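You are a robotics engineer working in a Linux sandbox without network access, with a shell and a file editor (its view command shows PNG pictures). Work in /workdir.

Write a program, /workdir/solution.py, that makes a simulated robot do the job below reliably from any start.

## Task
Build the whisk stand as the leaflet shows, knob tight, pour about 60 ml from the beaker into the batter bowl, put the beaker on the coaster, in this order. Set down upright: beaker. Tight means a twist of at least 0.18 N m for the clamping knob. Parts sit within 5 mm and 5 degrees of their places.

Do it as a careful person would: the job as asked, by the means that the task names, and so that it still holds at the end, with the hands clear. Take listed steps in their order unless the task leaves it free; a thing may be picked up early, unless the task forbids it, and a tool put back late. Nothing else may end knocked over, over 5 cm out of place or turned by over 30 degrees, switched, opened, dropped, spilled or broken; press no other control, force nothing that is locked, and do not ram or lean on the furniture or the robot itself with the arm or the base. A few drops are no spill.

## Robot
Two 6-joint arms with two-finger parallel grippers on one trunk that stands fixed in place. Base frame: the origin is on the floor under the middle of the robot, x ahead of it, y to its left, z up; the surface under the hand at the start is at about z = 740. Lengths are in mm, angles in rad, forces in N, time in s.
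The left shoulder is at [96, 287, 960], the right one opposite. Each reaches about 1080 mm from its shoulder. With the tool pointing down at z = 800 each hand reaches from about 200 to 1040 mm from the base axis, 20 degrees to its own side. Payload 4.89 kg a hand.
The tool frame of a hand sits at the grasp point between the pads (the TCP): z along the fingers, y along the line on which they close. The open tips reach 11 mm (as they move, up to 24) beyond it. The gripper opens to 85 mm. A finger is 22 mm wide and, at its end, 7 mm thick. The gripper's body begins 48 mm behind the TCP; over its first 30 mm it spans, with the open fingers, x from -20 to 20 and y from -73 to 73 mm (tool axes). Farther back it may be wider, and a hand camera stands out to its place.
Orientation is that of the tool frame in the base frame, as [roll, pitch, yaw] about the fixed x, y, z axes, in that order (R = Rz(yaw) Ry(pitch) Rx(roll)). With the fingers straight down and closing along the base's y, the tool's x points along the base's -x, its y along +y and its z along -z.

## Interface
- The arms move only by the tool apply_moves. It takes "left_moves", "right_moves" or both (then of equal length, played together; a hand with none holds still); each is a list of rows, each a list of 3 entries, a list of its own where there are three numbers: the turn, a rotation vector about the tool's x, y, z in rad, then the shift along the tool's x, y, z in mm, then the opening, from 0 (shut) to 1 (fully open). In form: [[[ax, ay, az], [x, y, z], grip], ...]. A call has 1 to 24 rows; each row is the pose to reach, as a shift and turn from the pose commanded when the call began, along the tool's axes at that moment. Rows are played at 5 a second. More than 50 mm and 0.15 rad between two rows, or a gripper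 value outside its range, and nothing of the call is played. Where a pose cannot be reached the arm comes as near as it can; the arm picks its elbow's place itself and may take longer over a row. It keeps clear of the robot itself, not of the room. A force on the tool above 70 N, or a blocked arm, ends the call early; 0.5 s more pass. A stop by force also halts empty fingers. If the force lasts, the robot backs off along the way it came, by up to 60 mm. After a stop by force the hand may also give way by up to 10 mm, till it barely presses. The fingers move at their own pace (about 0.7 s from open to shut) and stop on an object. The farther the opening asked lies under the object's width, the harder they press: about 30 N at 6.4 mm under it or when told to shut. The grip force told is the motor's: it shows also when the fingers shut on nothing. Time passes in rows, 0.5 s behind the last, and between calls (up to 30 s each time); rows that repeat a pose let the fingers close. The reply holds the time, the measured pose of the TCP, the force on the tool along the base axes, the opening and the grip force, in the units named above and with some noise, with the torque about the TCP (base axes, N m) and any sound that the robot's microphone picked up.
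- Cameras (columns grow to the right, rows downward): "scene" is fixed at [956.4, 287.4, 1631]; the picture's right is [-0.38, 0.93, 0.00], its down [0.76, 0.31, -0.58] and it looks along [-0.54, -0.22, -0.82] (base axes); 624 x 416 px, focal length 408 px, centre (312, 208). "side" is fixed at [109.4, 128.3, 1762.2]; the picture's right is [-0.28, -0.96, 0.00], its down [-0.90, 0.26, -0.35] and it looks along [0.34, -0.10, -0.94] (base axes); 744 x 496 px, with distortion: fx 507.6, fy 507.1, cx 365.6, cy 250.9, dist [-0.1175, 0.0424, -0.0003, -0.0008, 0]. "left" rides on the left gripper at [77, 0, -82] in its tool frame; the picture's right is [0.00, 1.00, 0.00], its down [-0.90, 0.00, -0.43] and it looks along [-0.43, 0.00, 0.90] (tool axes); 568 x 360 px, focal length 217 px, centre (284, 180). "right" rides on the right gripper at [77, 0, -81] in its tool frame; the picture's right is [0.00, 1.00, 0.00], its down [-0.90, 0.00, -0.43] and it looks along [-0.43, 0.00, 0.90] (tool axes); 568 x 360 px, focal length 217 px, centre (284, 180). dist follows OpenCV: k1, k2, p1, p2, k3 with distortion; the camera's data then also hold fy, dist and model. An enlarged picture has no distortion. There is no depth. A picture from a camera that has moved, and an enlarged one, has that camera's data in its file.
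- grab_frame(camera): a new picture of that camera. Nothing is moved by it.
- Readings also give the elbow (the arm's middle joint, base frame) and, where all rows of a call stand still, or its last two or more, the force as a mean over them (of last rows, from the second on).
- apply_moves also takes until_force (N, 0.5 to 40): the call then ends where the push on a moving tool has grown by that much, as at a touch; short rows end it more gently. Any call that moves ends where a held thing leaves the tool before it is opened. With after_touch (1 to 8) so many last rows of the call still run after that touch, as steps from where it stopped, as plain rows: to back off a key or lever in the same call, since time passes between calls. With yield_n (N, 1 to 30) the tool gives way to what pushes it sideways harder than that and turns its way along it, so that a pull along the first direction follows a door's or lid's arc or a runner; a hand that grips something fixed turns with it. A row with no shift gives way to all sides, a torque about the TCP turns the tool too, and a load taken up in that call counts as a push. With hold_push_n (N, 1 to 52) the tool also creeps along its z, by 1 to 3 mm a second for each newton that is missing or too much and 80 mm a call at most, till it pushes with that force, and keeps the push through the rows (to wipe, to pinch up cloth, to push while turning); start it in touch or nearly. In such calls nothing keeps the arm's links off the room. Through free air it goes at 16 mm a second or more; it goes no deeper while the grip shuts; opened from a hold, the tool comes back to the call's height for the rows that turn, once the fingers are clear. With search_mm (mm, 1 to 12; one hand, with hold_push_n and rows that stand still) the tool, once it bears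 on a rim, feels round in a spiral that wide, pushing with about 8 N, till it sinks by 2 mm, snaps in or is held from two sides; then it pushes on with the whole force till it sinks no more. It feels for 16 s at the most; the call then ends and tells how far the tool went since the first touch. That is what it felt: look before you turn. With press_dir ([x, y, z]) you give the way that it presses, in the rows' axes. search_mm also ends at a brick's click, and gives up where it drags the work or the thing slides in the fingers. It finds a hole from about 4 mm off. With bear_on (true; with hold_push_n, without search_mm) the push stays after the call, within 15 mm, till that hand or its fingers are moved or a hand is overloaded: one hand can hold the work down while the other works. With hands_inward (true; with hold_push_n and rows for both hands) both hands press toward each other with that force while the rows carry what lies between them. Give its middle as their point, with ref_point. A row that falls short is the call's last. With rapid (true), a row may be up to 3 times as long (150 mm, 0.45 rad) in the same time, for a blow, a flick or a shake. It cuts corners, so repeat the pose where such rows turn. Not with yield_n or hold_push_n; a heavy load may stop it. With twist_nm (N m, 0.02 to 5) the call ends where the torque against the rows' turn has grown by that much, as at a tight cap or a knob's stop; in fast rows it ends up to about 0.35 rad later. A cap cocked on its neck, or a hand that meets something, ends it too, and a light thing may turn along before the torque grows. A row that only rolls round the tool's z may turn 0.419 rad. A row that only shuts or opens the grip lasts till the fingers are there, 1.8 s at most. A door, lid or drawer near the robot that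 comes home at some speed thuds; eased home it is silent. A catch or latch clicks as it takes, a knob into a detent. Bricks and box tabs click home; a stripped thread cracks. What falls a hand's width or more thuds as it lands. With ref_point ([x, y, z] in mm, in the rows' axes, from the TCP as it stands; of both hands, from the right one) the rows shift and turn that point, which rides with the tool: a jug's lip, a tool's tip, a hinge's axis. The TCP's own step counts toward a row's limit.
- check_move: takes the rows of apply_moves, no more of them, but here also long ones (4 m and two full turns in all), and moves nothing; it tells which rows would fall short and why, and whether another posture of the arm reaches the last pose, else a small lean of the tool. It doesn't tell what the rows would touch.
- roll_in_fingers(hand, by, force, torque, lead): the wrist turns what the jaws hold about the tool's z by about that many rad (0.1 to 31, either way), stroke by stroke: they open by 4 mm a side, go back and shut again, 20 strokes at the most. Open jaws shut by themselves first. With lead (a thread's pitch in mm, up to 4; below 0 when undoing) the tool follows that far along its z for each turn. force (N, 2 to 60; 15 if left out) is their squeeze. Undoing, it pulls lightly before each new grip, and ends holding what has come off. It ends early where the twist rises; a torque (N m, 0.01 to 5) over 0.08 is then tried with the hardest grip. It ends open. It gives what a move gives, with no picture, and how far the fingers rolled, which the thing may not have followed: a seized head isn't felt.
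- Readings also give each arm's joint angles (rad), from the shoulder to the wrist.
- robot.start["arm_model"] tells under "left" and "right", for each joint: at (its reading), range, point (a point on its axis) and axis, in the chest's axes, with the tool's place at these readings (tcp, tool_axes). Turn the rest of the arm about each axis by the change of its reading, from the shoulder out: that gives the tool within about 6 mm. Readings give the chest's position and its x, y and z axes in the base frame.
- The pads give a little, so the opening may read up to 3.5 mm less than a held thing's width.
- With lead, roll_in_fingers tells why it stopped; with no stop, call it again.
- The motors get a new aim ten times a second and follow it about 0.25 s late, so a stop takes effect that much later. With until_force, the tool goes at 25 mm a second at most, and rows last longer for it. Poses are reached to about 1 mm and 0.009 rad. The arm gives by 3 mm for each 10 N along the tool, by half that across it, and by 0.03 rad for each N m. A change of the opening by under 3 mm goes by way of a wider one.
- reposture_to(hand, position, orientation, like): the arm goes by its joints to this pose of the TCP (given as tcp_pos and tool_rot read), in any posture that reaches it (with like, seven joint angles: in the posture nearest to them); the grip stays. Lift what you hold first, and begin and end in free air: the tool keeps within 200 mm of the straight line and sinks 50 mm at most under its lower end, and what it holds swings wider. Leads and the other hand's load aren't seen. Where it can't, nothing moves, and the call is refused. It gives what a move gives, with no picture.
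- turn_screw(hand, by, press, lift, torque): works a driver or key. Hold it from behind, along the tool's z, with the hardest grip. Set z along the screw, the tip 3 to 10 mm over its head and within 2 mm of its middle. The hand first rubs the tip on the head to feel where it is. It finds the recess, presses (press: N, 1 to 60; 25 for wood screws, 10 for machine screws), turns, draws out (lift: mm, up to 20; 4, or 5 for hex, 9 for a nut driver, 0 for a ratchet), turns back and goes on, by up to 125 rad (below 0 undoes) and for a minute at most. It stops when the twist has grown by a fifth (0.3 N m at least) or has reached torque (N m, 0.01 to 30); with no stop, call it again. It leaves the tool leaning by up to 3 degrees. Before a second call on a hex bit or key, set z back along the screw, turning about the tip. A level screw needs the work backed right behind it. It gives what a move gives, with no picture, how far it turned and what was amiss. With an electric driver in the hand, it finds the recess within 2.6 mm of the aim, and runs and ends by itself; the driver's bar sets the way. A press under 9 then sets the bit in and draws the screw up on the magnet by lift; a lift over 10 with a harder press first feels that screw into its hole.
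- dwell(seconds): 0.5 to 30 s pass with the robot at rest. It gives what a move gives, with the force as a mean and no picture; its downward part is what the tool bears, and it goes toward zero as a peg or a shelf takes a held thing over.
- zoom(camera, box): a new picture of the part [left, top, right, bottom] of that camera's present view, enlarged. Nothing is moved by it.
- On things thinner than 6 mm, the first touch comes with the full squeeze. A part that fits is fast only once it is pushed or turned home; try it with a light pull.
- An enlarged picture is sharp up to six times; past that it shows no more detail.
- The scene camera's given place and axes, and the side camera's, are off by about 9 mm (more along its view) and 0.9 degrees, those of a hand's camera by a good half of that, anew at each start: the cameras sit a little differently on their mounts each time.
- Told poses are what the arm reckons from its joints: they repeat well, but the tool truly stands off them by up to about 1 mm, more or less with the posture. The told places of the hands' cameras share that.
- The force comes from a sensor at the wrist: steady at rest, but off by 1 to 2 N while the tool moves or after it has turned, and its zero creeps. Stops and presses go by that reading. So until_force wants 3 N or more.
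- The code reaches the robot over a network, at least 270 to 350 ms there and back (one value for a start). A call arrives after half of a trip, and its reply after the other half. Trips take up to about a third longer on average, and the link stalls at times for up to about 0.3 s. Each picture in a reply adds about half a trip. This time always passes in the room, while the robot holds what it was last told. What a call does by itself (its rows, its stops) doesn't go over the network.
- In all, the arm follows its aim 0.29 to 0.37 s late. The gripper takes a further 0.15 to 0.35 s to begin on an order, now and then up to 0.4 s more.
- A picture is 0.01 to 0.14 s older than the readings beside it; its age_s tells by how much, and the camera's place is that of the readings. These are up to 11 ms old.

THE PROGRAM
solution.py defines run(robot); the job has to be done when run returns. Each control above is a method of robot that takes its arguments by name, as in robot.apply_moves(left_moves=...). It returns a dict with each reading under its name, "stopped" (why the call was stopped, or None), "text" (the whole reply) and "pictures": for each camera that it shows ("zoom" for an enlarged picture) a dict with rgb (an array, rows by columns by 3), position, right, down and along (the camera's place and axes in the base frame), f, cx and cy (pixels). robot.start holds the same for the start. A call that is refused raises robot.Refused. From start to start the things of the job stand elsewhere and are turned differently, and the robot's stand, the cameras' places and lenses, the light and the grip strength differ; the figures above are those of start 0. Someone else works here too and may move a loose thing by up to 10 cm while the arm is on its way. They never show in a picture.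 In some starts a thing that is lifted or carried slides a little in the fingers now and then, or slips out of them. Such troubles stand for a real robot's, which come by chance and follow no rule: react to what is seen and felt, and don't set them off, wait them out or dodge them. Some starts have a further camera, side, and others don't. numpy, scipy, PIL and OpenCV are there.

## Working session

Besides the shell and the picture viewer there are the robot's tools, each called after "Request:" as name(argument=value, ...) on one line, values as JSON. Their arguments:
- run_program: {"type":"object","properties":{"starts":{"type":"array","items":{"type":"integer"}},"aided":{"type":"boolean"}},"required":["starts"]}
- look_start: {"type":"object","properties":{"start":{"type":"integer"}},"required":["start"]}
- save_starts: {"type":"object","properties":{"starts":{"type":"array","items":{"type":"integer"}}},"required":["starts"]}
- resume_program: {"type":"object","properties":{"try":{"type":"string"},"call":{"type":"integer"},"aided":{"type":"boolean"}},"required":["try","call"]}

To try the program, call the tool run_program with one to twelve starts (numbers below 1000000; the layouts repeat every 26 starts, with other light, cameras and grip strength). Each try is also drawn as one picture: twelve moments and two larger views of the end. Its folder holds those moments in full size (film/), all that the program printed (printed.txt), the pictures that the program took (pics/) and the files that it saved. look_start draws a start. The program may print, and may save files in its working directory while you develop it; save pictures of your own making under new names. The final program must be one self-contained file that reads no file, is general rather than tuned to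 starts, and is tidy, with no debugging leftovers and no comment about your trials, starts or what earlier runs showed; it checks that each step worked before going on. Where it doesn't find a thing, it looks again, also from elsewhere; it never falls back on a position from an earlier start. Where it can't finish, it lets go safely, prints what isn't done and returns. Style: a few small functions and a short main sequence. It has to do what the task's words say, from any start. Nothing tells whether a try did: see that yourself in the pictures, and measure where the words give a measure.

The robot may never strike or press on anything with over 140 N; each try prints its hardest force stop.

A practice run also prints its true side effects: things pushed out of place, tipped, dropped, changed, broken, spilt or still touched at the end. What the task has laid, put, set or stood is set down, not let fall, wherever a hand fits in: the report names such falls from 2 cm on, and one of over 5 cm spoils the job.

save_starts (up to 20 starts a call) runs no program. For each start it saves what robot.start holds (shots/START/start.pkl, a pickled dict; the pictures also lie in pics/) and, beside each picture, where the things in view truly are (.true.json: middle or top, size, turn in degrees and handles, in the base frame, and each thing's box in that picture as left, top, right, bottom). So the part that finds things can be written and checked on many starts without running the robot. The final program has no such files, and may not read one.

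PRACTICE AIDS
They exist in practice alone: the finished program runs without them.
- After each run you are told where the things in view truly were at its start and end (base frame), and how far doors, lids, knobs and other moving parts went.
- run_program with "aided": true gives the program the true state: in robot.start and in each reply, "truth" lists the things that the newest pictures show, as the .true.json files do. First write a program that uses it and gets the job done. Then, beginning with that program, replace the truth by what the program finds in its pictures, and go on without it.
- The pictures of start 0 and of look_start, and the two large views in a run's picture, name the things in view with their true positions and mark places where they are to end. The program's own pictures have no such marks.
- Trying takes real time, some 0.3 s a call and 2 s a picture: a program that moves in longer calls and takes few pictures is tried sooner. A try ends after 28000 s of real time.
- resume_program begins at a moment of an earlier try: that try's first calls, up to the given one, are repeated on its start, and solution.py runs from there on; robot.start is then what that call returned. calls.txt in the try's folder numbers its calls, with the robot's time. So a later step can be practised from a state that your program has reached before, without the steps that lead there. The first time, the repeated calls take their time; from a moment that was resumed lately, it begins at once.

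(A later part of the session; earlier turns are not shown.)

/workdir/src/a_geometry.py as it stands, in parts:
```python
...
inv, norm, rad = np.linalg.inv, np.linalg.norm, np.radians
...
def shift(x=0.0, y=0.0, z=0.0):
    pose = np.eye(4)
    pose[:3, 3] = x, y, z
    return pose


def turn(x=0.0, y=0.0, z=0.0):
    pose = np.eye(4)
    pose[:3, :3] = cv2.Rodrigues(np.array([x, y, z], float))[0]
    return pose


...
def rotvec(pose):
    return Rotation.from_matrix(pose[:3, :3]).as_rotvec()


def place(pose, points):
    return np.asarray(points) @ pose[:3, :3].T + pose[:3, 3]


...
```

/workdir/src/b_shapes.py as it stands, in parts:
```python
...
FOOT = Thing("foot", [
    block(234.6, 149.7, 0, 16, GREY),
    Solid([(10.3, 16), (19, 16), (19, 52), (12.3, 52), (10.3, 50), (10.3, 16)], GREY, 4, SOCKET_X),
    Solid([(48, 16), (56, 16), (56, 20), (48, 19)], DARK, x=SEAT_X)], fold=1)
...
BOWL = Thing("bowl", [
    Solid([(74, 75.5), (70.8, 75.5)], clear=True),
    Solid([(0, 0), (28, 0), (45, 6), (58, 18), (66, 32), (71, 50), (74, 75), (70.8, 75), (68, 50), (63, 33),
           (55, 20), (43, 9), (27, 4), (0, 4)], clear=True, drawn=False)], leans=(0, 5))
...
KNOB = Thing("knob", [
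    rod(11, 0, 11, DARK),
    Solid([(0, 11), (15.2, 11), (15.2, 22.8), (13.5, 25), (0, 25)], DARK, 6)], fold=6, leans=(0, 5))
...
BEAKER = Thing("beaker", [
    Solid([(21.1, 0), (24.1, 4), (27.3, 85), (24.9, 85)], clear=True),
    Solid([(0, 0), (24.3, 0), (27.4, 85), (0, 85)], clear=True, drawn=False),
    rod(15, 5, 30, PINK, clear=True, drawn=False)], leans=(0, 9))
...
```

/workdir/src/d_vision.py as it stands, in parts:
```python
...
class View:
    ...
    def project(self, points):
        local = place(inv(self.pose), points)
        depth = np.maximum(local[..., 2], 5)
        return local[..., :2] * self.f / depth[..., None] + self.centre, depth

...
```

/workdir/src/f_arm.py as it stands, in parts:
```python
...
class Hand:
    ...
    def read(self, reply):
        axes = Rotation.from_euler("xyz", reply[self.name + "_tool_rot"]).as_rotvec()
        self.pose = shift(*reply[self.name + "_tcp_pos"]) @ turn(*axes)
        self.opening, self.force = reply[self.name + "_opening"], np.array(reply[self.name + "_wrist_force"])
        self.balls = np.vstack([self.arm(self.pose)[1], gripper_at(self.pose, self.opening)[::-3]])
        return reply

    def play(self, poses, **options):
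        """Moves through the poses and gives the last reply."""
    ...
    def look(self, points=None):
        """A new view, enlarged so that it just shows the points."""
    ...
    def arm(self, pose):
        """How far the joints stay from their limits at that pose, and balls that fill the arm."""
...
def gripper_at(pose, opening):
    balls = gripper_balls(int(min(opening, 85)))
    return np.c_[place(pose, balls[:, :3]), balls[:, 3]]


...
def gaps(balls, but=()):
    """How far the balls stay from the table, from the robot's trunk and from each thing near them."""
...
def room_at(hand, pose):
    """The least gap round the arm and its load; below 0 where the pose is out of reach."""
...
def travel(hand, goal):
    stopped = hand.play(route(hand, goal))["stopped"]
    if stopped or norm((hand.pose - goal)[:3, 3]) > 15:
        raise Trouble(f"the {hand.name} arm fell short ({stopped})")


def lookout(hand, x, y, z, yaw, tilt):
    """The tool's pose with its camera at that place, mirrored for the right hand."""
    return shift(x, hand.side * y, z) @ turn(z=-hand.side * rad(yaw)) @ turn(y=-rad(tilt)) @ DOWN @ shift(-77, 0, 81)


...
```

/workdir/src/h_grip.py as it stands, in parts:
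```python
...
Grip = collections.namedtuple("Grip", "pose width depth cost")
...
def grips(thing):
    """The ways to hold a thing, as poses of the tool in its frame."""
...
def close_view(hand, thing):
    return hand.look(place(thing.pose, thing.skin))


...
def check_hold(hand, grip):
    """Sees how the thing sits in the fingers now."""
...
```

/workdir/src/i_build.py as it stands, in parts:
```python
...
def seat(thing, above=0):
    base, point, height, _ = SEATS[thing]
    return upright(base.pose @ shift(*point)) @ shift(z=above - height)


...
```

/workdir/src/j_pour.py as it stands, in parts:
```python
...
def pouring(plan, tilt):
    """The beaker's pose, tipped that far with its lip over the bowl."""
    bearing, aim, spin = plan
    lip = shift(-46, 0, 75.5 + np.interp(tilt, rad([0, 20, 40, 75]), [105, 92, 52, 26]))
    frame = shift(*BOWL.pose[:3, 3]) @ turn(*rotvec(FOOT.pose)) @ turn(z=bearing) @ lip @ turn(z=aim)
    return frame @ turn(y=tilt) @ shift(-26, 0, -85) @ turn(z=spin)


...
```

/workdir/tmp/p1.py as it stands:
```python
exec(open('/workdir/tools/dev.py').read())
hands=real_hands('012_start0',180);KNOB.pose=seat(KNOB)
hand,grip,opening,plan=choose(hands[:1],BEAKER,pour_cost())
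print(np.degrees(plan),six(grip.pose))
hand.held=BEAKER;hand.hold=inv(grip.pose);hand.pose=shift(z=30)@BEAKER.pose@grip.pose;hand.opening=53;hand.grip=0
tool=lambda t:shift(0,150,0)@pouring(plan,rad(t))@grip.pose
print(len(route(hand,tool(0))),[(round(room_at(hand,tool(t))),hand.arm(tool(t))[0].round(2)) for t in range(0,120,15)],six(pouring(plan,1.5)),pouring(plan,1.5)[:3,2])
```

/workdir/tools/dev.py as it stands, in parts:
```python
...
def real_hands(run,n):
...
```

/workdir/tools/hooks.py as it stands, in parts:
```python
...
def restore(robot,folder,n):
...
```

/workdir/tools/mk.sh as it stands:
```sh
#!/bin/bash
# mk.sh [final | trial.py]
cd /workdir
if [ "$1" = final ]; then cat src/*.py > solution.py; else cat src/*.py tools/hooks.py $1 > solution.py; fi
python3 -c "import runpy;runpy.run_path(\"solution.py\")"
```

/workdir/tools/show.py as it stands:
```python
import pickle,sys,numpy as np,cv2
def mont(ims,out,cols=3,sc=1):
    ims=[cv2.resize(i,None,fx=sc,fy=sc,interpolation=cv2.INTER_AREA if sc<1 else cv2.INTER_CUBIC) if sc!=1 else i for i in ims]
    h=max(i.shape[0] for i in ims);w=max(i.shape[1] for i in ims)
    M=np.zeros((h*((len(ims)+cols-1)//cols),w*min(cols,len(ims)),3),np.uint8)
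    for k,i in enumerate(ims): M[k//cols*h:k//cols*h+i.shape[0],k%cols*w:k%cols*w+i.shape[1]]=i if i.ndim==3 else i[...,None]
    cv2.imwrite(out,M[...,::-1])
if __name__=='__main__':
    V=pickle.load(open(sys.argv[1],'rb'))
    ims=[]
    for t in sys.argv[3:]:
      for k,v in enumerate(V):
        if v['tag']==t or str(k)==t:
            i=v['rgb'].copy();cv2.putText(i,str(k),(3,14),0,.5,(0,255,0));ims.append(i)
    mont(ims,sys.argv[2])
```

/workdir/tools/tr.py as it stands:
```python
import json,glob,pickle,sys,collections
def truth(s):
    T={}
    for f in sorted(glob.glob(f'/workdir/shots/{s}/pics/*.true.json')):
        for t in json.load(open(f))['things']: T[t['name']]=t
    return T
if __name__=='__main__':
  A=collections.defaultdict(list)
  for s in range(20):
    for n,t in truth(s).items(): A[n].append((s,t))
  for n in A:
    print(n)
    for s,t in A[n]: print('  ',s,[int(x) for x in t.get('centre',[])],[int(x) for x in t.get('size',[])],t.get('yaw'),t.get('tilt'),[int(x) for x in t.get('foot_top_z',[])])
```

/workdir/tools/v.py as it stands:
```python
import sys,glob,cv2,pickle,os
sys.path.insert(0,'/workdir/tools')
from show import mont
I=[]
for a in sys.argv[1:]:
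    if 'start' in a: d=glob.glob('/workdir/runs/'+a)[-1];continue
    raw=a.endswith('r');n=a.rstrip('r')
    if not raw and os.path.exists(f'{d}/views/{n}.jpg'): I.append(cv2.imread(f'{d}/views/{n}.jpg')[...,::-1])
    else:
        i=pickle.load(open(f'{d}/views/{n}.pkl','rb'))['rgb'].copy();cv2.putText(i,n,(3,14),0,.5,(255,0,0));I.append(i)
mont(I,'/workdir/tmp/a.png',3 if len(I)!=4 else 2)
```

View /workdir/tmp/a.png

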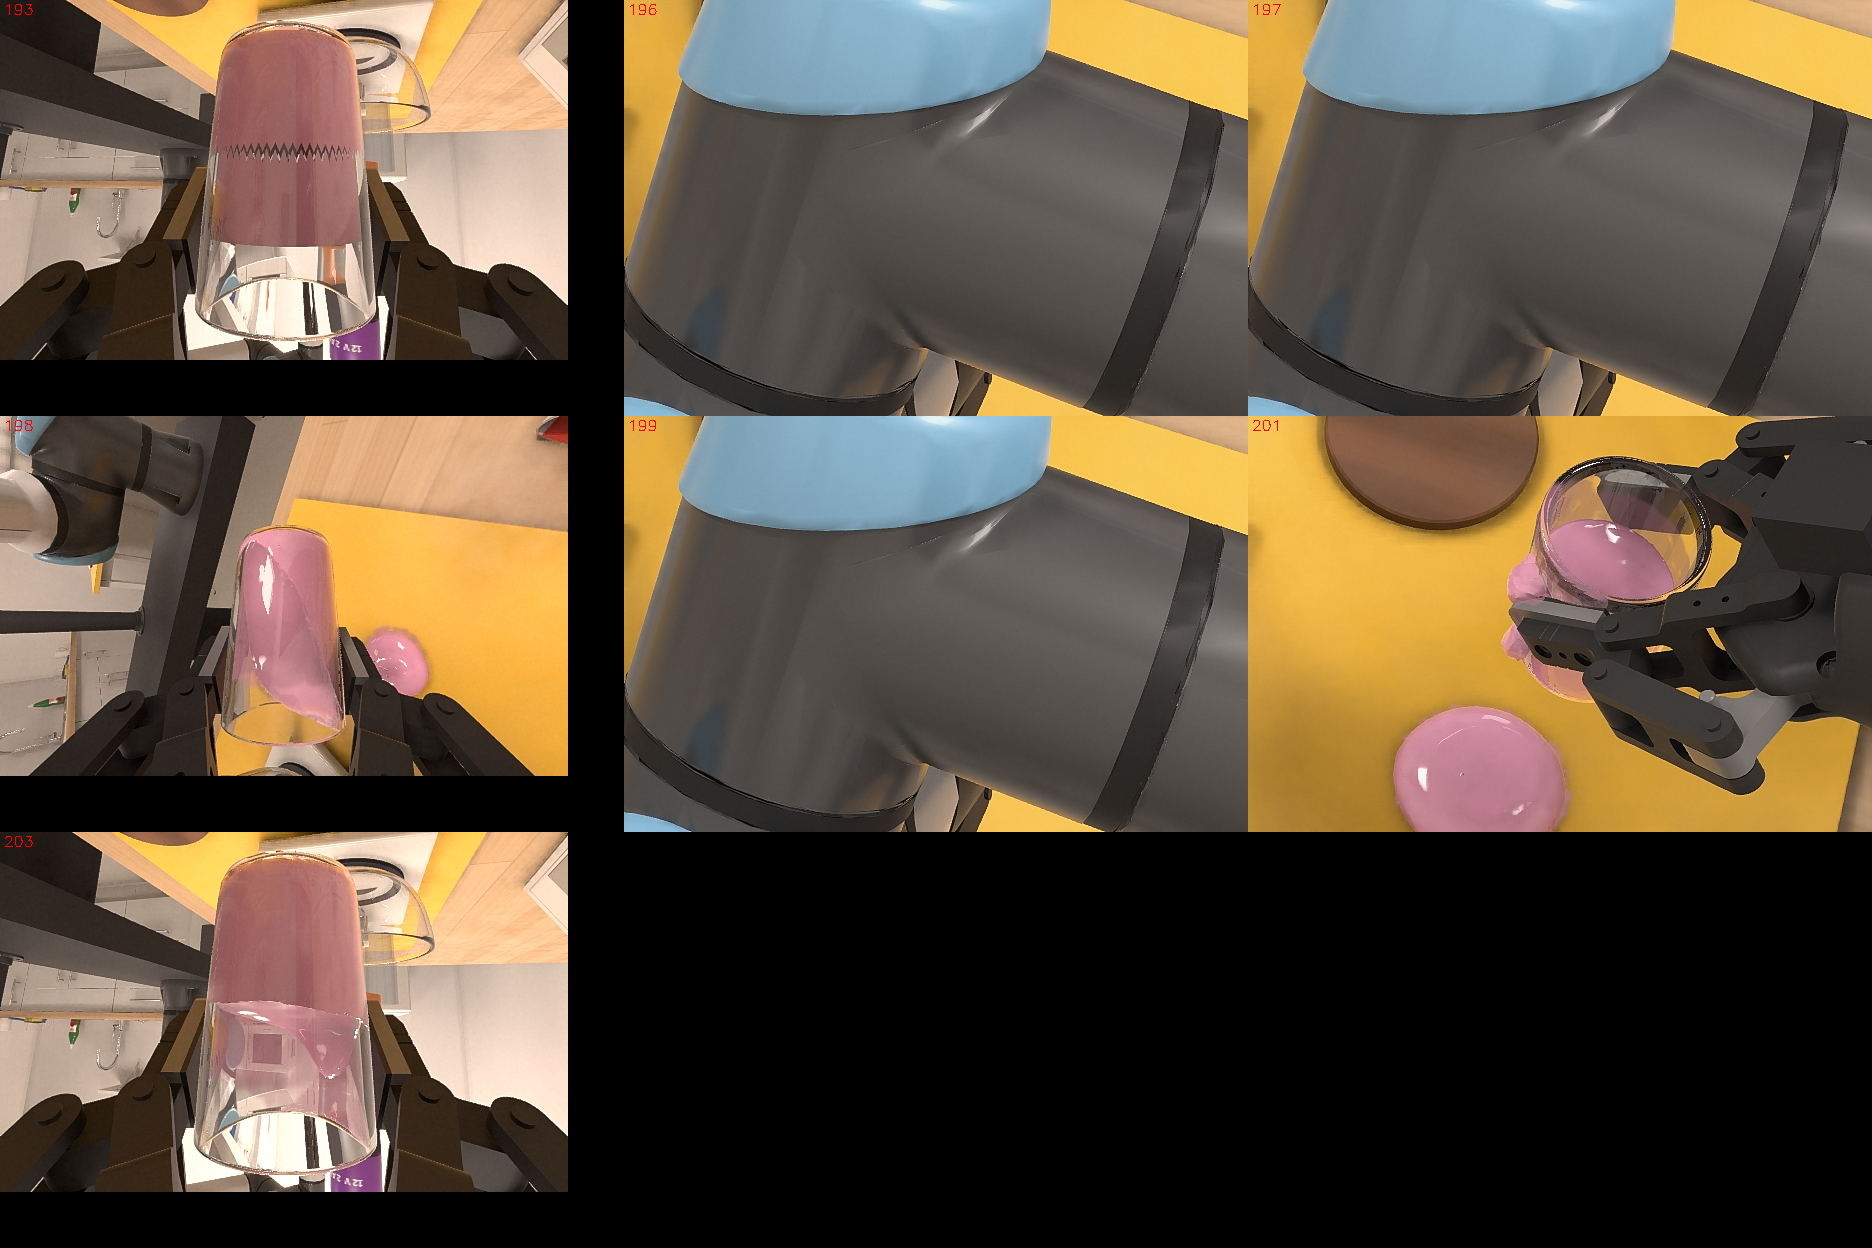

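```bash
cd /workdir && cat >> tmp/p1.py <<'EOF'
hand.pose=tool(90);hand.balls=np.vstack([hand.arm(hand.pose)[1], gripper_at(hand.pose, 53)[::-3]])
r=hands[1]
for x,y,z,yaw,tilt in [(330,-60,1030,40,30),(360,-60,1000,45,30),(380,-80,980,45,35),(380,-100,960,45,40)]:
    p=lookout(r,x,y,z,yaw,tilt);print(room_at(r,p),r.arm(p)[0])
    r.wide.told=p@r.bracket;print(r.wide.project(np.array([550,300,860.])))
EOF
python3 tmp/p1.py
```

```text
[   0.    30.  -147.1] [   0.09   -0.44   62.35 -107.62   87.     52.49]
43 [(90, np.float64(0.55)), (90, np.float64(0.8)), (90, np.float64(1.01)), (86, np.float64(1.09)), (90, np.float64(1.2)), (90, np.float64(1.2)), (78, np.float64(1.09)), (41, np.float64(0.95))] [513.86 219.16 886.97  78.01 -79.69 116.78] [ 0.52 -0.85  0.07]
90.10000000000002 0.9041832041956717
(array([307.03, 205.5 ]), np.float64(369.7376404861857))
56.792662349380606 0.9121683889141394
(array([304.62, 217.09]), np.float64(337.35055673836354))
39.91749764593762 0.9346313360582268
(array([306.59, 202.83]), np.float64(306.56867622215674))
45.758623735976975 0.9339544440475862
(array([297.36, 193.96]), np.float64(287.07735781849027))
```

```bash
cd /workdir && cat > tmp/e1.py <<'EOF'
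def trial(robot):
    num=int(os.path.basename(os.getcwd())[:3])
    top,wait={20:(100,6),21:(110,3)}[num]
    hands=restore(robot,'019_start0',194)
    hand,r=hands
    plan=rad([0,30,-147.1]);hold=hand.hold
    tool=lambda t:shift(0,150,0)@pouring(plan,rad(t))@inv(hold)
    travel(r,lookout(r,380,-100,960,45,40))
    def side():
        r.look(np.array([[550,290,780.],[550,290,940]]))
    hand.play([tool(t) for t in range(5,top+1,5)])
    for k in range(wait): side()
    robot.dwell(seconds=.5)
    hand.play([tool(t) for t in range(top,59,-7)])
    side();side();robot.dwell(seconds=3);side()
    hand.play([tool(t) for t in range(55,-1,-5)])
    side()
    robot.dwell(seconds=3);side()
    check_hold(hand,Grip(0,53,20,0))
EOF
tools/mk.sh tmp/e1.py
```

```text
(no output)
```

Request:
resume_program(try="019_start0", call=194)

```text
start 0: the program ran to its end; ended at 669 s after 16 calls; force stops 0; side effects: spilled 57 ml or g; batter cup is still touched; something was spilt; picture: runs/020_start0/film.png
truly, at the start (base frame, mm): whisk stand foot middle [558.0, 61.0, 774.0], turned -89.0 degrees; steel column middle [406.0, -58.0, 823.0], turned 108.0 degrees; batter bowl middle [590.0, 293.0, 787.0], turned -114.0 degrees; holder arm middle [418.0, 92.0, 758.0], turned -92.0 degrees; geared whisk middle [734.0, -56.0, 763.0], turned 178.0 degrees; clamping knob middle [412.0, -182.0, 797.0], turned -89.0 degrees; blender motor middle [418.0, -277.0, 804.0], turned -54.0 degrees; battery pack middle [534.0, -321.0, 767.0], turned -155.0 degrees; beaker middle [386.0, 346.0, 791.0], turned 73.0 degrees; coaster middle [415.0, 237.0, 753.0], turned -89.0 degrees; whisk holder middle [595.0, -121.0, 813.0], turned -89.0 degrees; column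 rest middle [411.0, -149.0, 766.0], turned -89.0 degrees; tea towel middle [685.0, 547.0, 761.0], its own corners [[803.0, 566.0, 741.0], [676.0, 620.0, 741.0], [618.0, 479.0, 741.0], [644.0, 436.0, 741.0]], 22% lying open; yellow backdrop board middle [518.0, 63.0, 744.0], turned -89.0 degrees
truly, at the end (base frame, mm): whisk stand foot middle [558.0, 61.0, 774.0], turned -89.0 degrees; steel column middle [559.0, -25.0, 839.0], turned 91.0 degrees; batter bowl middle [561.0, 102.0, 802.0], turned -113.0 degrees; holder arm middle [558.0, 36.0, 892.0], turned -89.0 degrees; geared whisk middle [557.0, 83.0, 858.0], turned 119.0 degrees; clamping knob middle [559.0, -24.0, 916.0], turned 2.0 degrees; blender motor middle [557.0, 85.0, 980.0], turned -84.0 degrees; battery pack middle [557.0, 86.0, 1045.0], turned -153.0 degrees; beaker middle [534.0, 339.0, 879.0], turned -142.0 degrees; coaster middle [415.0, 237.0, 753.0], turned -89.0 degrees; yellow backdrop board middle [518.0, 63.0, 744.0], turned -89.0 degrees; tea towel middle [685.0, 547.0, 761.0], its own corners [[803.0, 566.0, 741.0], [676.0, 620.0, 741.0], [618.0, 480.0, 741.0], [644.0, 436.0, 740.0]], 22% lying open; whisk stand leaflet middle [833.0, 222.0, 873.0], turned -84.0 degrees; whisk holder middle [596.0, -121.0, 813.0], turned -89.0 degrees; column rest middle [411.0, -148.0, 766.0], turned -89.0 degrees
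^
Refused: row 1 steps farther than a row can; nothing moved
```

```bash
cd /workdir && cut -c1-200 runs/020_start0/log.txt | tail -22; python3 tools/v.py 020_start0 $(ls runs/020_start0/views/*.pkl | xargs -n1 basename | sed 's/.pkl/r/' | tail -12)
```

```text
#205 663s apply l n=7 g=0  p=[543.8, 323.7, 889.7] F=[1.6, 1.9, -5.2] M=[-0.25, 0.47, 0.3] op=52.9 
#208 668s dwell r n= g=-1 {'seconds': 3} p=[459.5, 178.9, 946.6] F=[-0.4, 1.7, -0.3] M=[-0.16, -0.05, -0.15] op=70.3 
Traceback (most recent call last):
  File "solution.py", line 1145, in run
    try: globals().get('trial',_run)(SPY)
         ~~~~~~~~~~~~~~~~~~~~~~~~~~~^^^^^
  File "solution.py", line 1163, in trial
    hand.play([tool(t) for t in range(55,-1,-5)])
    ~~~~~~~~~^^^^^^^^^^^^^^^^^^^^^^^^^^^^^^^^^^^^
  File "solution.py", line 622, in play
    reply = self.read(self.robot.apply_moves(**{self.name + "_moves": rows}, **options))
                      ~~~~~~~~~~~~~~~~~~~~~~^^^^^^^^^^^^^^^^^^^^^^^^^^^^^^^^^^^^^^^^^^^
  File "solution.py", line 1064, in call
    r=getattr(s.r,name)(**k);s.n+=1
Refused: row 1 steps farther than a row can; nothing moved

end 668.2 cpu 1.054150935
```

View /workdir/tmp/a.png

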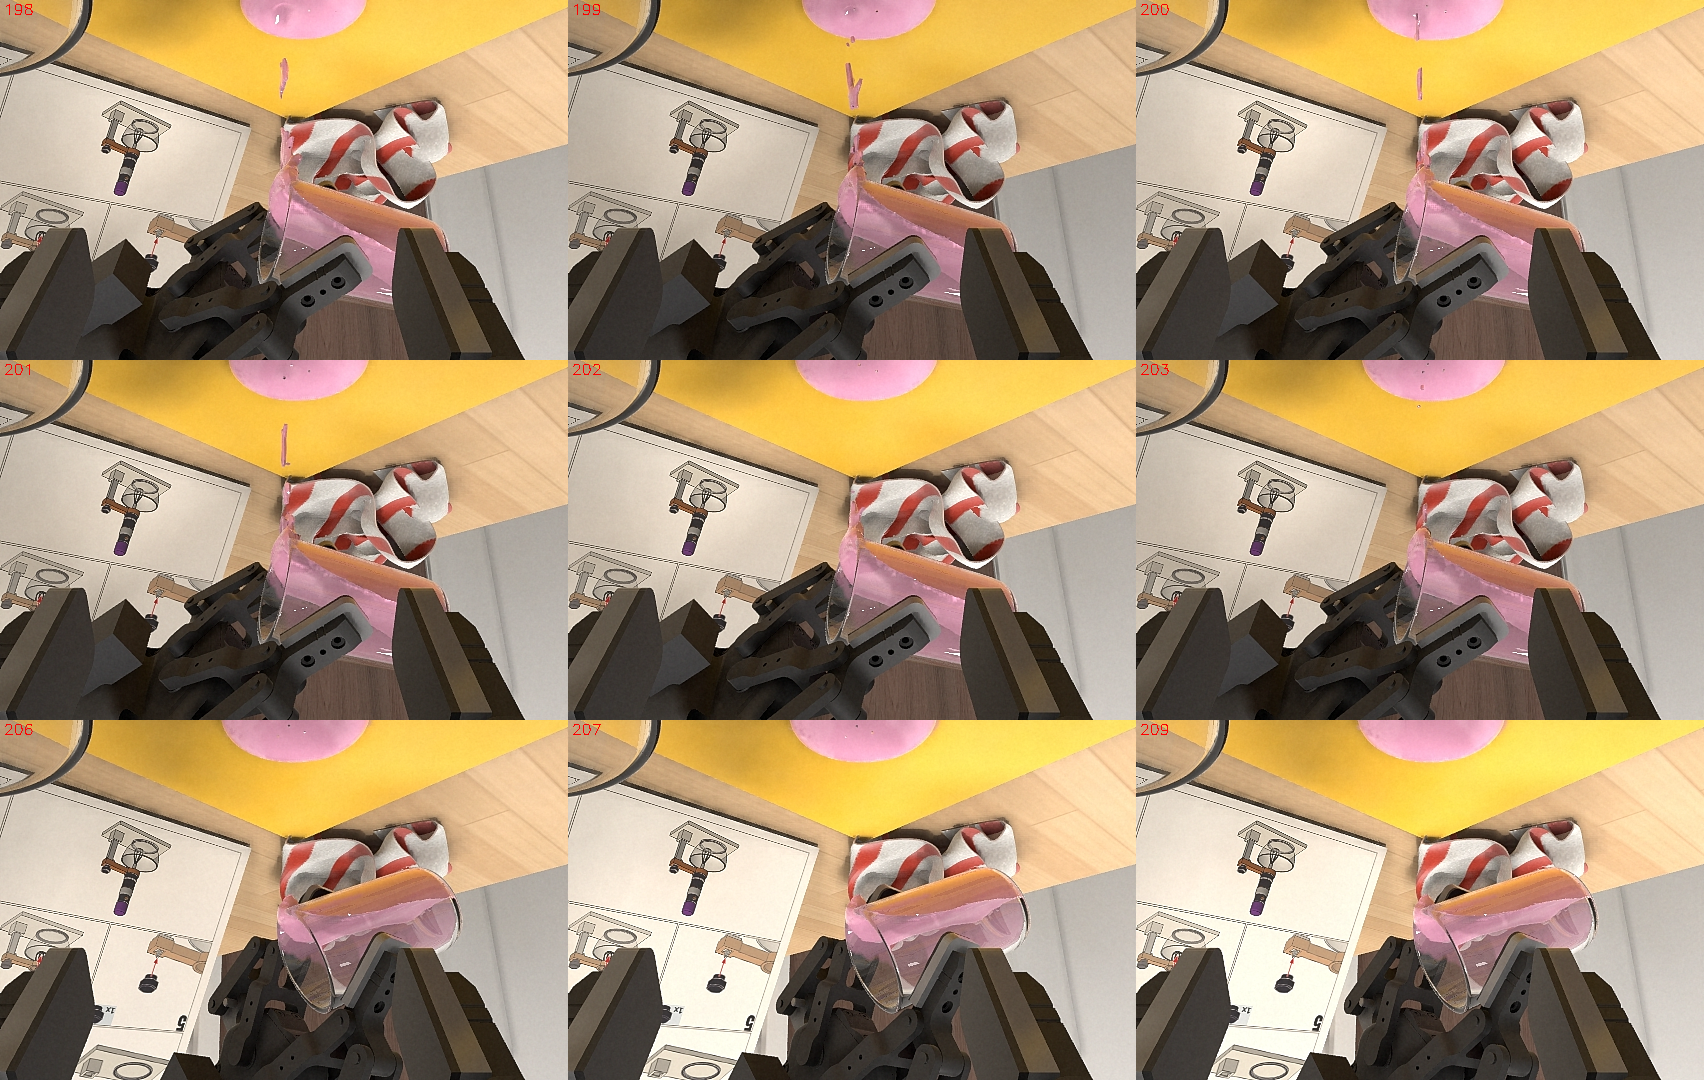

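```bash
cd /workdir && cat > tmp/p2.py <<'EOF'
exec(open('/workdir/tools/dev.py').read())
hands=real_hands('012_start0',180);KNOB.pose=seat(KNOB);BOWL.pose=seat(BOWL)
def pouring(plan, tilt):
    bearing, aim, spin = plan
    lip = shift(-51, 0, 75.5 + np.interp(tilt, rad([0, 20, 65]), [105, 100, 55]))
    frame = shift(*BOWL.pose[:3, 3]) @ turn(*rotvec(FOOT.pose)) @ turn(z=bearing) @ lip @ turn(z=aim)
    return frame @ turn(y=tilt) @ shift(-26, 0, -85) @ turn(z=spin)
G=list(grips(BEAKER))[:2]
for h in hands:
 for g in G:
  facing = np.arctan2(g.pose[1, 2], g.pose[0, 2]);tool=turn(z=-facing)@g.pose
  for spin in (-60,-45,-30,30,45,60):
    R=[]
    for b,a in itertools.product(np.arange(-100,101,25),np.arange(-120,121,20)):
        plan=rad([b,a,spin]);S=[];C=[]
        for t in rad([108,0,30,55,80]):
            pose=pouring(plan,t)@tool;slack,arm=h.arm(pose);S.append(slack)
            skin=np.pad(place(pouring(plan,t),BEAKER.skin),((0,0),(0,1)))
            C.append(min(gaps(np.vstack([arm,gripper_at(pose,53)]),[BEAKER]).min(),gaps(skin,[BEAKER]).min()))
            if C[-1]<0 or slack<.15:break
        R.append((min(C) if min(S)>.15 else -99,min(S),b,a))
    R.sort(reverse=True)
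    print(h.name,round(np.degrees(np.arccos(-g.pose[2,2]))),spin,sum(r[0]>10 for r in R),np.round(R[:5],1).tolist())
EOF
python3 tmp/p2.py
```

```text
left 52 -60 7 [[14.9, 0.4, 0.0, 80.0], [14.5, 0.5, 0.0, 60.0], [13.4, 0.3, 25.0, 60.0], [11.3, 0.3, 25.0, 80.0], [11.3, 0.4, 25.0, 40.0]]
left 52 -45 2 [[11.9, 0.3, 0.0, 80.0], [10.4, 0.4, -25.0, 80.0], [8.3, 0.3, 25.0, 80.0], [6.1, 0.3, 25.0, 60.0], [5.5, 0.4, -25.0, 100.0]]
left 52 -30 0 [[2.0, 0.3, 0.0, 80.0], [1.0, 0.3, 25.0, 80.0], [-0.8, 0.5, 25.0, 100.0], [-1.0, 0.8, -25.0, 120.0], [-1.4, 0.2, 0.0, -120.0]]
left 52 30 0 [[1.8, 0.4, 0.0, -80.0], [-1.2, 0.2, 25.0, -120.0], [-1.8, 0.4, 25.0, -100.0], [-1.8, 0.3, -25.0, -120.0], [-2.5, 0.5, 25.0, -80.0]]
left 52 45 2 [[12.1, 0.4, 0.0, -80.0], [10.1, 0.4, 25.0, -80.0], [6.1, 0.4, -25.0, -60.0], [5.5, 0.3, 25.0, -100.0], [4.8, 0.4, 0.0, -60.0]]
left 52 60 11 [[16.5, 0.2, 0.0, -60.0], [14.9, 0.2, 0.0, -80.0], [14.7, 0.3, -25.0, -60.0], [14.5, 0.4, 25.0, -60.0], [13.7, 0.2, 25.0, -80.0]]
left 60 -60 8 [[15.7, 0.3, 0.0, 60.0], [14.8, 0.3, 25.0, 40.0], [14.2, 0.5, 0.0, 40.0], [13.5, 0.3, 0.0, 80.0], [13.4, 0.3, 25.0, 60.0]]
left 60 -45 2 [[12.3, 0.3, -25.0, 80.0], [11.1, 0.3, 0.0, 80.0], [8.5, 0.2, 25.0, 60.0], [7.6, 0.3, 0.0, 60.0], [7.6, 0.3, 50.0, 60.0]]
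left 60 -30 0 [[5.0, 0.3, 25.0, 80.0], [2.8, 0.3, 0.0, 80.0], [1.3, 0.3, -25.0, 100.0], [0.6, 0.4, -50.0, 100.0], [0.3, 0.3, 0.0, 100.0]]
left 60 30 0 [[2.5, 0.3, 0.0, -80.0], [1.3, 0.3, 25.0, -100.0], [0.5, 0.4, 50.0, -100.0], [-0.5, 0.2, -25.0, -100.0], [-1.2, 0.2, 25.0, -120.0]]
left 60 45 2 [[12.0, 0.4, 25.0, -80.0], [11.3, 0.4, 0.0, -80.0], [8.5, 0.4, -25.0, -60.0], [7.5, 0.4, 0.0, -60.0], [6.8, 0.3, 50.0, -80.0]]
left 60 60 11 [[16.5, 0.3, 0.0, -60.0], [15.8, 0.3, 25.0, -60.0], [14.8, 0.3, -25.0, -40.0], [14.7, 0.5, -25.0, -60.0], [14.1, 0.3, 0.0, -40.0]]
right 52 -60 0 [[-0.5, 0.3, 75.0, 80.0], [-0.8, 0.3, -100.0, 100.0], [-2.0, 0.3, 100.0, 60.0], [-3.0, 0.2, 50.0, 120.0], [-3.0, 0.2, -25.0, 20.0]]
right 52 -45 0 [[-1.5, 0.3, -75.0, 80.0], [-2.5, 0.4, 50.0, 120.0], [-2.8, 0.4, -50.0, 60.0], [-3.0, 0.3, -100.0, 100.0], [-3.2, 0.3, 75.0, 80.0]]
right 52 -30 0 [[-1.4, 0.6, 0.0, -120.0], [-2.0, 0.3, -25.0, -120.0], [-2.2, 0.5, -75.0, 100.0], [-6.0, 0.4, 50.0, 120.0], [-6.0, 0.2, 75.0, 80.0]]
right 52 30 0 [[-0.5, 0.4, -25.0, -100.0], [-1.2, 0.3, 25.0, -120.0], [-2.8, 0.4, 75.0, -100.0], [-7.0, 0.3, -50.0, -60.0], [-7.5, 0.2, -25.0, -60.0]]
right 52 45 0 [[4.5, 0.3, 50.0, -80.0], [1.0, 0.6, 75.0, -100.0], [-2.0, 0.7, 75.0, -80.0], [-3.0, 0.4, 0.0, -40.0], [-3.2, 0.7, 50.0, -60.0]]
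right 52 60 2 [[14.5, 0.4, 25.0, -60.0], [10.6, 0.5, 50.0, -80.0], [9.4, 0.4, 50.0, -60.0], [7.8, 0.5, 25.0, -40.0], [7.0, 0.2, 50.0, -100.0]]
right 60 -60 0 [[1.0, 0.3, 50.0, 100.0], [-0.2, 0.2, -100.0, 80.0], [-0.8, 0.4, 100.0, 40.0], [-1.2, 0.3, 75.0, 80.0], [-1.5, 0.4, -100.0, 100.0]]
right 60 -45 0 [[-1.0, 0.4, -25.0, 40.0], [-2.0, 0.3, 50.0, 100.0], [-2.8, 0.3, 50.0, 120.0], [-3.4, 0.2, -50.0, -120.0], [-3.8, 0.4, 100.0, 60.0]]
right 60 -30 0 [[-2.5, 0.5, -75.0, 100.0], [-4.5, 0.2, 50.0, 100.0], [-6.2, 0.5, 50.0, 120.0], [-6.5, 0.5, 75.0, 80.0], [-6.8, 0.4, -50.0, 80.0]]
right 60 30 0 [[-0.2, 0.5, 0.0, -120.0], [-0.5, 0.4, -25.0, -100.0], [-1.2, 0.4, 25.0, -120.0], [-3.0, 0.4, 75.0, -100.0], [-5.8, 0.4, -25.0, -60.0]]
right 60 45 0 [[0.5, 0.4, 50.0, -60.0], [0.2, 0.5, 75.0, -100.0], [0.2, 0.4, 75.0, -80.0], [-1.2, 0.6, 25.0, -40.0], [-2.8, 0.3, -75.0, -40.0]]
right 60 60 4 [[15.8, 0.3, 25.0, -60.0], [11.4, 0.3, 25.0, -40.0], [10.6, 0.4, 50.0, -80.0], [10.2, 0.3, 50.0, -60.0], [7.4, 0.3, 0.0, -20.0]]
```

```bash
cd /workdir && cat > tmp/e1.py <<'EOF'
def trial(robot):
    num=int(os.path.basename(os.getcwd())[:3])
    top,wait={21:(102,5),22:(108,5),23:(96,12),24:(102,12)}[num]
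    hands=restore(robot,'020_start0',196)
    hand,r=hands
    plan=rad([0,30,-147.1]);hold=hand.hold
    tool=lambda t:shift(0,150,0)@pouring(plan,rad(t))@inv(hold)
    def side():
        r.look(np.array([[550,290,780.],[550,290,940]]))
    hand.play([tool(t) for t in np.linspace(0,top,21)[1:]])
    robot.dwell(seconds=wait)
    hand.play([tool(t) for t in np.linspace(top,0,21)[1:]])
    side();close_view(hand,BEAKER)
    robot.dwell(seconds=4);side()
    check_hold(hand,Grip(0,53,20,0))
EOF
tools/mk.sh tmp/e1.py; head -5 runs/020_start0/log.txt | cut -c1-150; head -4 runs/020_start0/calls.txt; tail -18 runs/020_start0/calls.txt | cut -c1-100
```

```text
#195 648s apply r n=24 g=70  p=[534.1, 68.6, 1127.3] F=[-0.4, 1.0, -0.9] M=[-0.07, -0.1, -0.1] op=70.3 
#196 651s apply r n=10 g=70  p=[459.5, 179.0, 946.3] F=[-0.2, 1.8, -0.1] M=[-0.19, -0.03, -0.13] op=70.3 
#197 656s apply l n=21 g=0  p=[551.2, 311.1, 897.7] F=[1.8, 2.6, -5.5] M=[-0.03, 0.47, 0.49] op=52.9 
#204 661s dwell r n= g=-1 {'seconds': 0.5} p=[459.5, 178.8, 946.6] F=[-0.9, 1.3, -0.7] M=[-0.09, -0.14, -0.14] op=70.3 
#205 663s apply l n=7 g=0  p=[543.8, 323.7, 889.7] F=[1.6, 1.9, -5.2] M=[-0.25, 0.47, 0.3] op=52.9 
1 5.5 s apply_moves
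2 10.3 s apply_moves
3 10.7 s grab_frame
4 15.2 s apply_moves
192 637.5 s apply_moves
193 637.8 s zoom
194 642.0 s dwell
195 648.1 s apply_moves
196 651.1 s apply_moves
197 656.4 s apply_moves
198 656.8 s zoom
199 657.3 s zoom
200 657.8 s zoom
201 658.4 s zoom
202 658.9 s zoom
203 659.4 s zoom
204 660.9 s dwell
205 663.3 s apply_moves
206 663.7 s zoom
207 664.2 s zoom
208 668.2 s dwell
209 668.6 s zoom
```

```bash
cd /workdir && sed -i "s/'020_start0',196/'019_start0',194/; s/^    def side/    travel(r,lookout(r,380,-100,960,45,40))\n    def side/" tmp/e1.py && tools/mk.sh tmp/e1.py
```

```text
(no output)
```

Request:
resume_program(try="019_start0", call=194)

```text
start 0: the program ran to its end; ended at 674 s after 10 calls; force stops 0; side effects: spilled 62 ml or g; batter cup is still touched; something was spilt; picture: runs/021_start0/film.png
truly, at the start (base frame, mm): whisk stand foot middle [558.0, 61.0, 774.0], turned -89.0 degrees; steel column middle [406.0, -58.0, 823.0], turned 108.0 degrees; batter bowl middle [590.0, 293.0, 787.0], turned -114.0 degrees; holder arm middle [418.0, 92.0, 758.0], turned -92.0 degrees; geared whisk middle [734.0, -56.0, 763.0], turned 178.0 degrees; clamping knob middle [412.0, -182.0, 797.0], turned -89.0 degrees; blender motor middle [418.0, -277.0, 804.0], turned -54.0 degrees; battery pack middle [534.0, -321.0, 767.0], turned -155.0 degrees; beaker middle [386.0, 346.0, 791.0], turned 73.0 degrees; coaster middle [415.0, 237.0, 753.0], turned -89.0 degrees; whisk holder middle [595.0, -121.0, 813.0], turned -89.0 degrees; column rest middle [411.0, -149.0, 766.0], turned -89.0 degrees; tea towel middle [685.0, 547.0, 761.0], its own corners [[803.0, 566.0, 741.0], [676.0, 620.0, 741.0], [618.0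, 479.0, 741.0], [644.0, 436.0, 741.0]], 22% lying open; yellow backdrop board middle [518.0, 63.0, 744.0], turned -89.0 degrees
truly, at the end (base frame, mm): whisk stand foot middle [558.0, 62.0, 774.0], turned -89.0 degrees; steel column middle [559.0, -25.0, 839.0], turned 91.0 degrees; batter bowl middle [561.0, 102.0, 802.0], turned -113.0 degrees; holder arm middle [558.0, 36.0, 892.0], turned -89.0 degrees; geared whisk middle [557.0, 83.0, 858.0], turned 119.0 degrees; clamping knob middle [559.0, -24.0, 916.0], turned 2.0 degrees; blender motor middle [557.0, 85.0, 980.0], turned -84.0 degrees; battery pack middle [557.0, 86.0, 1045.0], turned -153.0 degrees; beaker middle [546.0, 318.0, 902.0], turned -133.0 degrees; coaster middle [415.0, 237.0, 753.0], turned -89.0 degrees; yellow backdrop board middle [518.0, 63.0, 744.0], turned -89.0 degrees; whisk stand leaflet middle [833.0, 222.0, 873.0], turned -84.0 degrees; tea towel middle [685.0, 547.0, 761.0], its own corners [[803.0, 566.0, 741.0], [676.0, 620.0, 741.0], [618.0, 480.0, 741.0], [644.0, 436.0, 740.0]], 22% lying open; whisk holder middle [596.0, -120.0, 813.0], turned -89.0 degrees; column rest middle [411.0, -148.0, 766.0], turned -89.0 degrees
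```

Request:
resume_program(try="019_start0", call=194)

```text
start 0: the program ran to its end; ended at 674 s after 10 calls; force stops 0; side effects: spilled 68 ml or g; batter cup is still touched; something was spilt; picture: runs/022_start0/film.png
truly, at the start (base frame, mm): whisk stand foot middle [558.0, 61.0, 774.0], turned -89.0 degrees; steel column middle [406.0, -58.0, 823.0], turned 108.0 degrees; batter bowl middle [590.0, 293.0, 787.0], turned -114.0 degrees; holder arm middle [418.0, 92.0, 758.0], turned -92.0 degrees; geared whisk middle [734.0, -56.0, 763.0], turned 178.0 degrees; clamping knob middle [412.0, -182.0, 797.0], turned -89.0 degrees; blender motor middle [418.0, -277.0, 804.0], turned -54.0 degrees; battery pack middle [534.0, -321.0, 767.0], turned -155.0 degrees; beaker middle [386.0, 346.0, 791.0], turned 73.0 degrees; coaster middle [415.0, 237.0, 753.0], turned -89.0 degrees; whisk holder middle [595.0, -121.0, 813.0], turned -89.0 degrees; column rest middle [411.0, -149.0, 766.0], turned -89.0 degrees; tea towel middle [685.0, 547.0, 761.0], its own corners [[803.0, 566.0, 741.0], [676.0, 620.0, 741.0], [618.0, 479.0, 741.0], [644.0, 436.0, 741.0]], 22% lying open; yellow backdrop board middle [518.0, 63.0, 744.0], turned -89.0 degrees
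truly, at the end (base frame, mm): whisk stand foot middle [558.0, 62.0, 774.0], turned -89.0 degrees; steel column middle [559.0, -25.0, 839.0], turned 91.0 degrees; batter bowl middle [561.0, 102.0, 802.0], turned -113.0 degrees; holder arm middle [558.0, 36.0, 892.0], turned -89.0 degrees; geared whisk middle [557.0, 83.0, 858.0], turned 119.0 degrees; clamping knob middle [559.0, -24.0, 916.0], turned 2.0 degrees; blender motor middle [557.0, 85.0, 980.0], turned -84.0 degrees; battery pack middle [557.0, 86.0, 1045.0], turned -153.0 degrees; beaker middle [546.0, 319.0, 902.0], turned -133.0 degrees; coaster middle [415.0, 237.0, 753.0], turned -89.0 degrees; yellow backdrop board middle [518.0, 63.0, 744.0], turned -89.0 degrees; whisk stand leaflet middle [833.0, 222.0, 873.0], turned -84.0 degrees; tea towel middle [685.0, 547.0, 761.0], its own corners [[803.0, 566.0, 741.0], [676.0, 620.0, 741.0], [618.0, 480.0, 741.0], [644.0, 436.0, 740.0]], 22% lying open; whisk holder middle [596.0, -120.0, 813.0], turned -89.0 degrees; column rest middle [411.0, -148.0, 766.0], turned -89.0 degrees
```

Request:
resume_program(try="019_start0", call=194)

```text
start 0: the program ran to its end; ended at 681 s after 10 calls; force stops 0; side effects: spilled 54 ml or g; batter cup is still touched; something was spilt; picture: runs/023_start0/film.png
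truly, at the start (base frame, mm): whisk stand foot middle [558.0, 61.0, 774.0], turned -89.0 degrees; steel column middle [406.0, -58.0, 823.0], turned 108.0 degrees; batter bowl middle [590.0, 293.0, 787.0], turned -114.0 degrees; holder arm middle [418.0, 92.0, 758.0], turned -92.0 degrees; geared whisk middle [734.0, -56.0, 763.0], turned 178.0 degrees; clamping knob middle [412.0, -182.0, 797.0], turned -89.0 degrees; blender motor middle [418.0, -277.0, 804.0], turned -54.0 degrees; battery pack middle [534.0, -321.0, 767.0], turned -155.0 degrees; beaker middle [386.0, 346.0, 791.0], turned 73.0 degrees; coaster middle [415.0, 237.0, 753.0], turned -89.0 degrees; whisk holder middle [595.0, -121.0, 813.0], turned -89.0 degrees; column rest middle [411.0, -149.0, 766.0], turned -89.0 degrees; tea towel middle [685.0, 547.0, 761.0], its own corners [[803.0, 566.0, 741.0], [676.0, 620.0, 741.0], [618.0, 479.0, 741.0], [644.0, 436.0, 741.0]], 22% lying open; yellow backdrop board middle [518.0, 63.0, 744.0], turned -89.0 degrees
truly, at the end (base frame, mm): whisk stand foot middle [558.0, 62.0, 774.0], turned -89.0 degrees; steel column middle [559.0, -25.0, 839.0], turned 91.0 degrees; batter bowl middle [561.0, 102.0, 802.0], turned -113.0 degrees; holder arm middle [558.0, 36.0, 892.0], turned -89.0 degrees; geared whisk middle [557.0, 83.0, 858.0], turned 119.0 degrees; clamping knob middle [559.0, -24.0, 916.0], turned 2.0 degrees; blender motor middle [557.0, 85.0, 980.0], turned -84.0 degrees; battery pack middle [557.0, 86.0, 1045.0], turned -153.0 degrees; beaker middle [545.0, 318.0, 902.0], turned -132.0 degrees; coaster middle [415.0, 237.0, 753.0], turned -89.0 degrees; yellow backdrop board middle [518.0, 63.0, 744.0], turned -89.0 degrees; whisk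 stand leaflet middle [833.0, 222.0, 873.0], turned -84.0 degrees; tea towel middle [685.0, 547.0, 761.0], its own corners [[803.0, 566.0, 741.0], [676.0, 620.0, 741.0], [618.0, 480.0, 741.0], [644.0, 436.0, 740.0]], 22% lying open; whisk holder middle [596.0, -120.0, 813.0], turned -89.0 degrees; column rest middle [411.0, -148.0, 766.0], turned -89.0 degrees
```

```bash
cd /workdir; python3 tools/v.py 021_start0 203r 201r 204r 022_start0 203r 201r 204r 023_start0 203r 201r 204r
```

```text
(no output)
```

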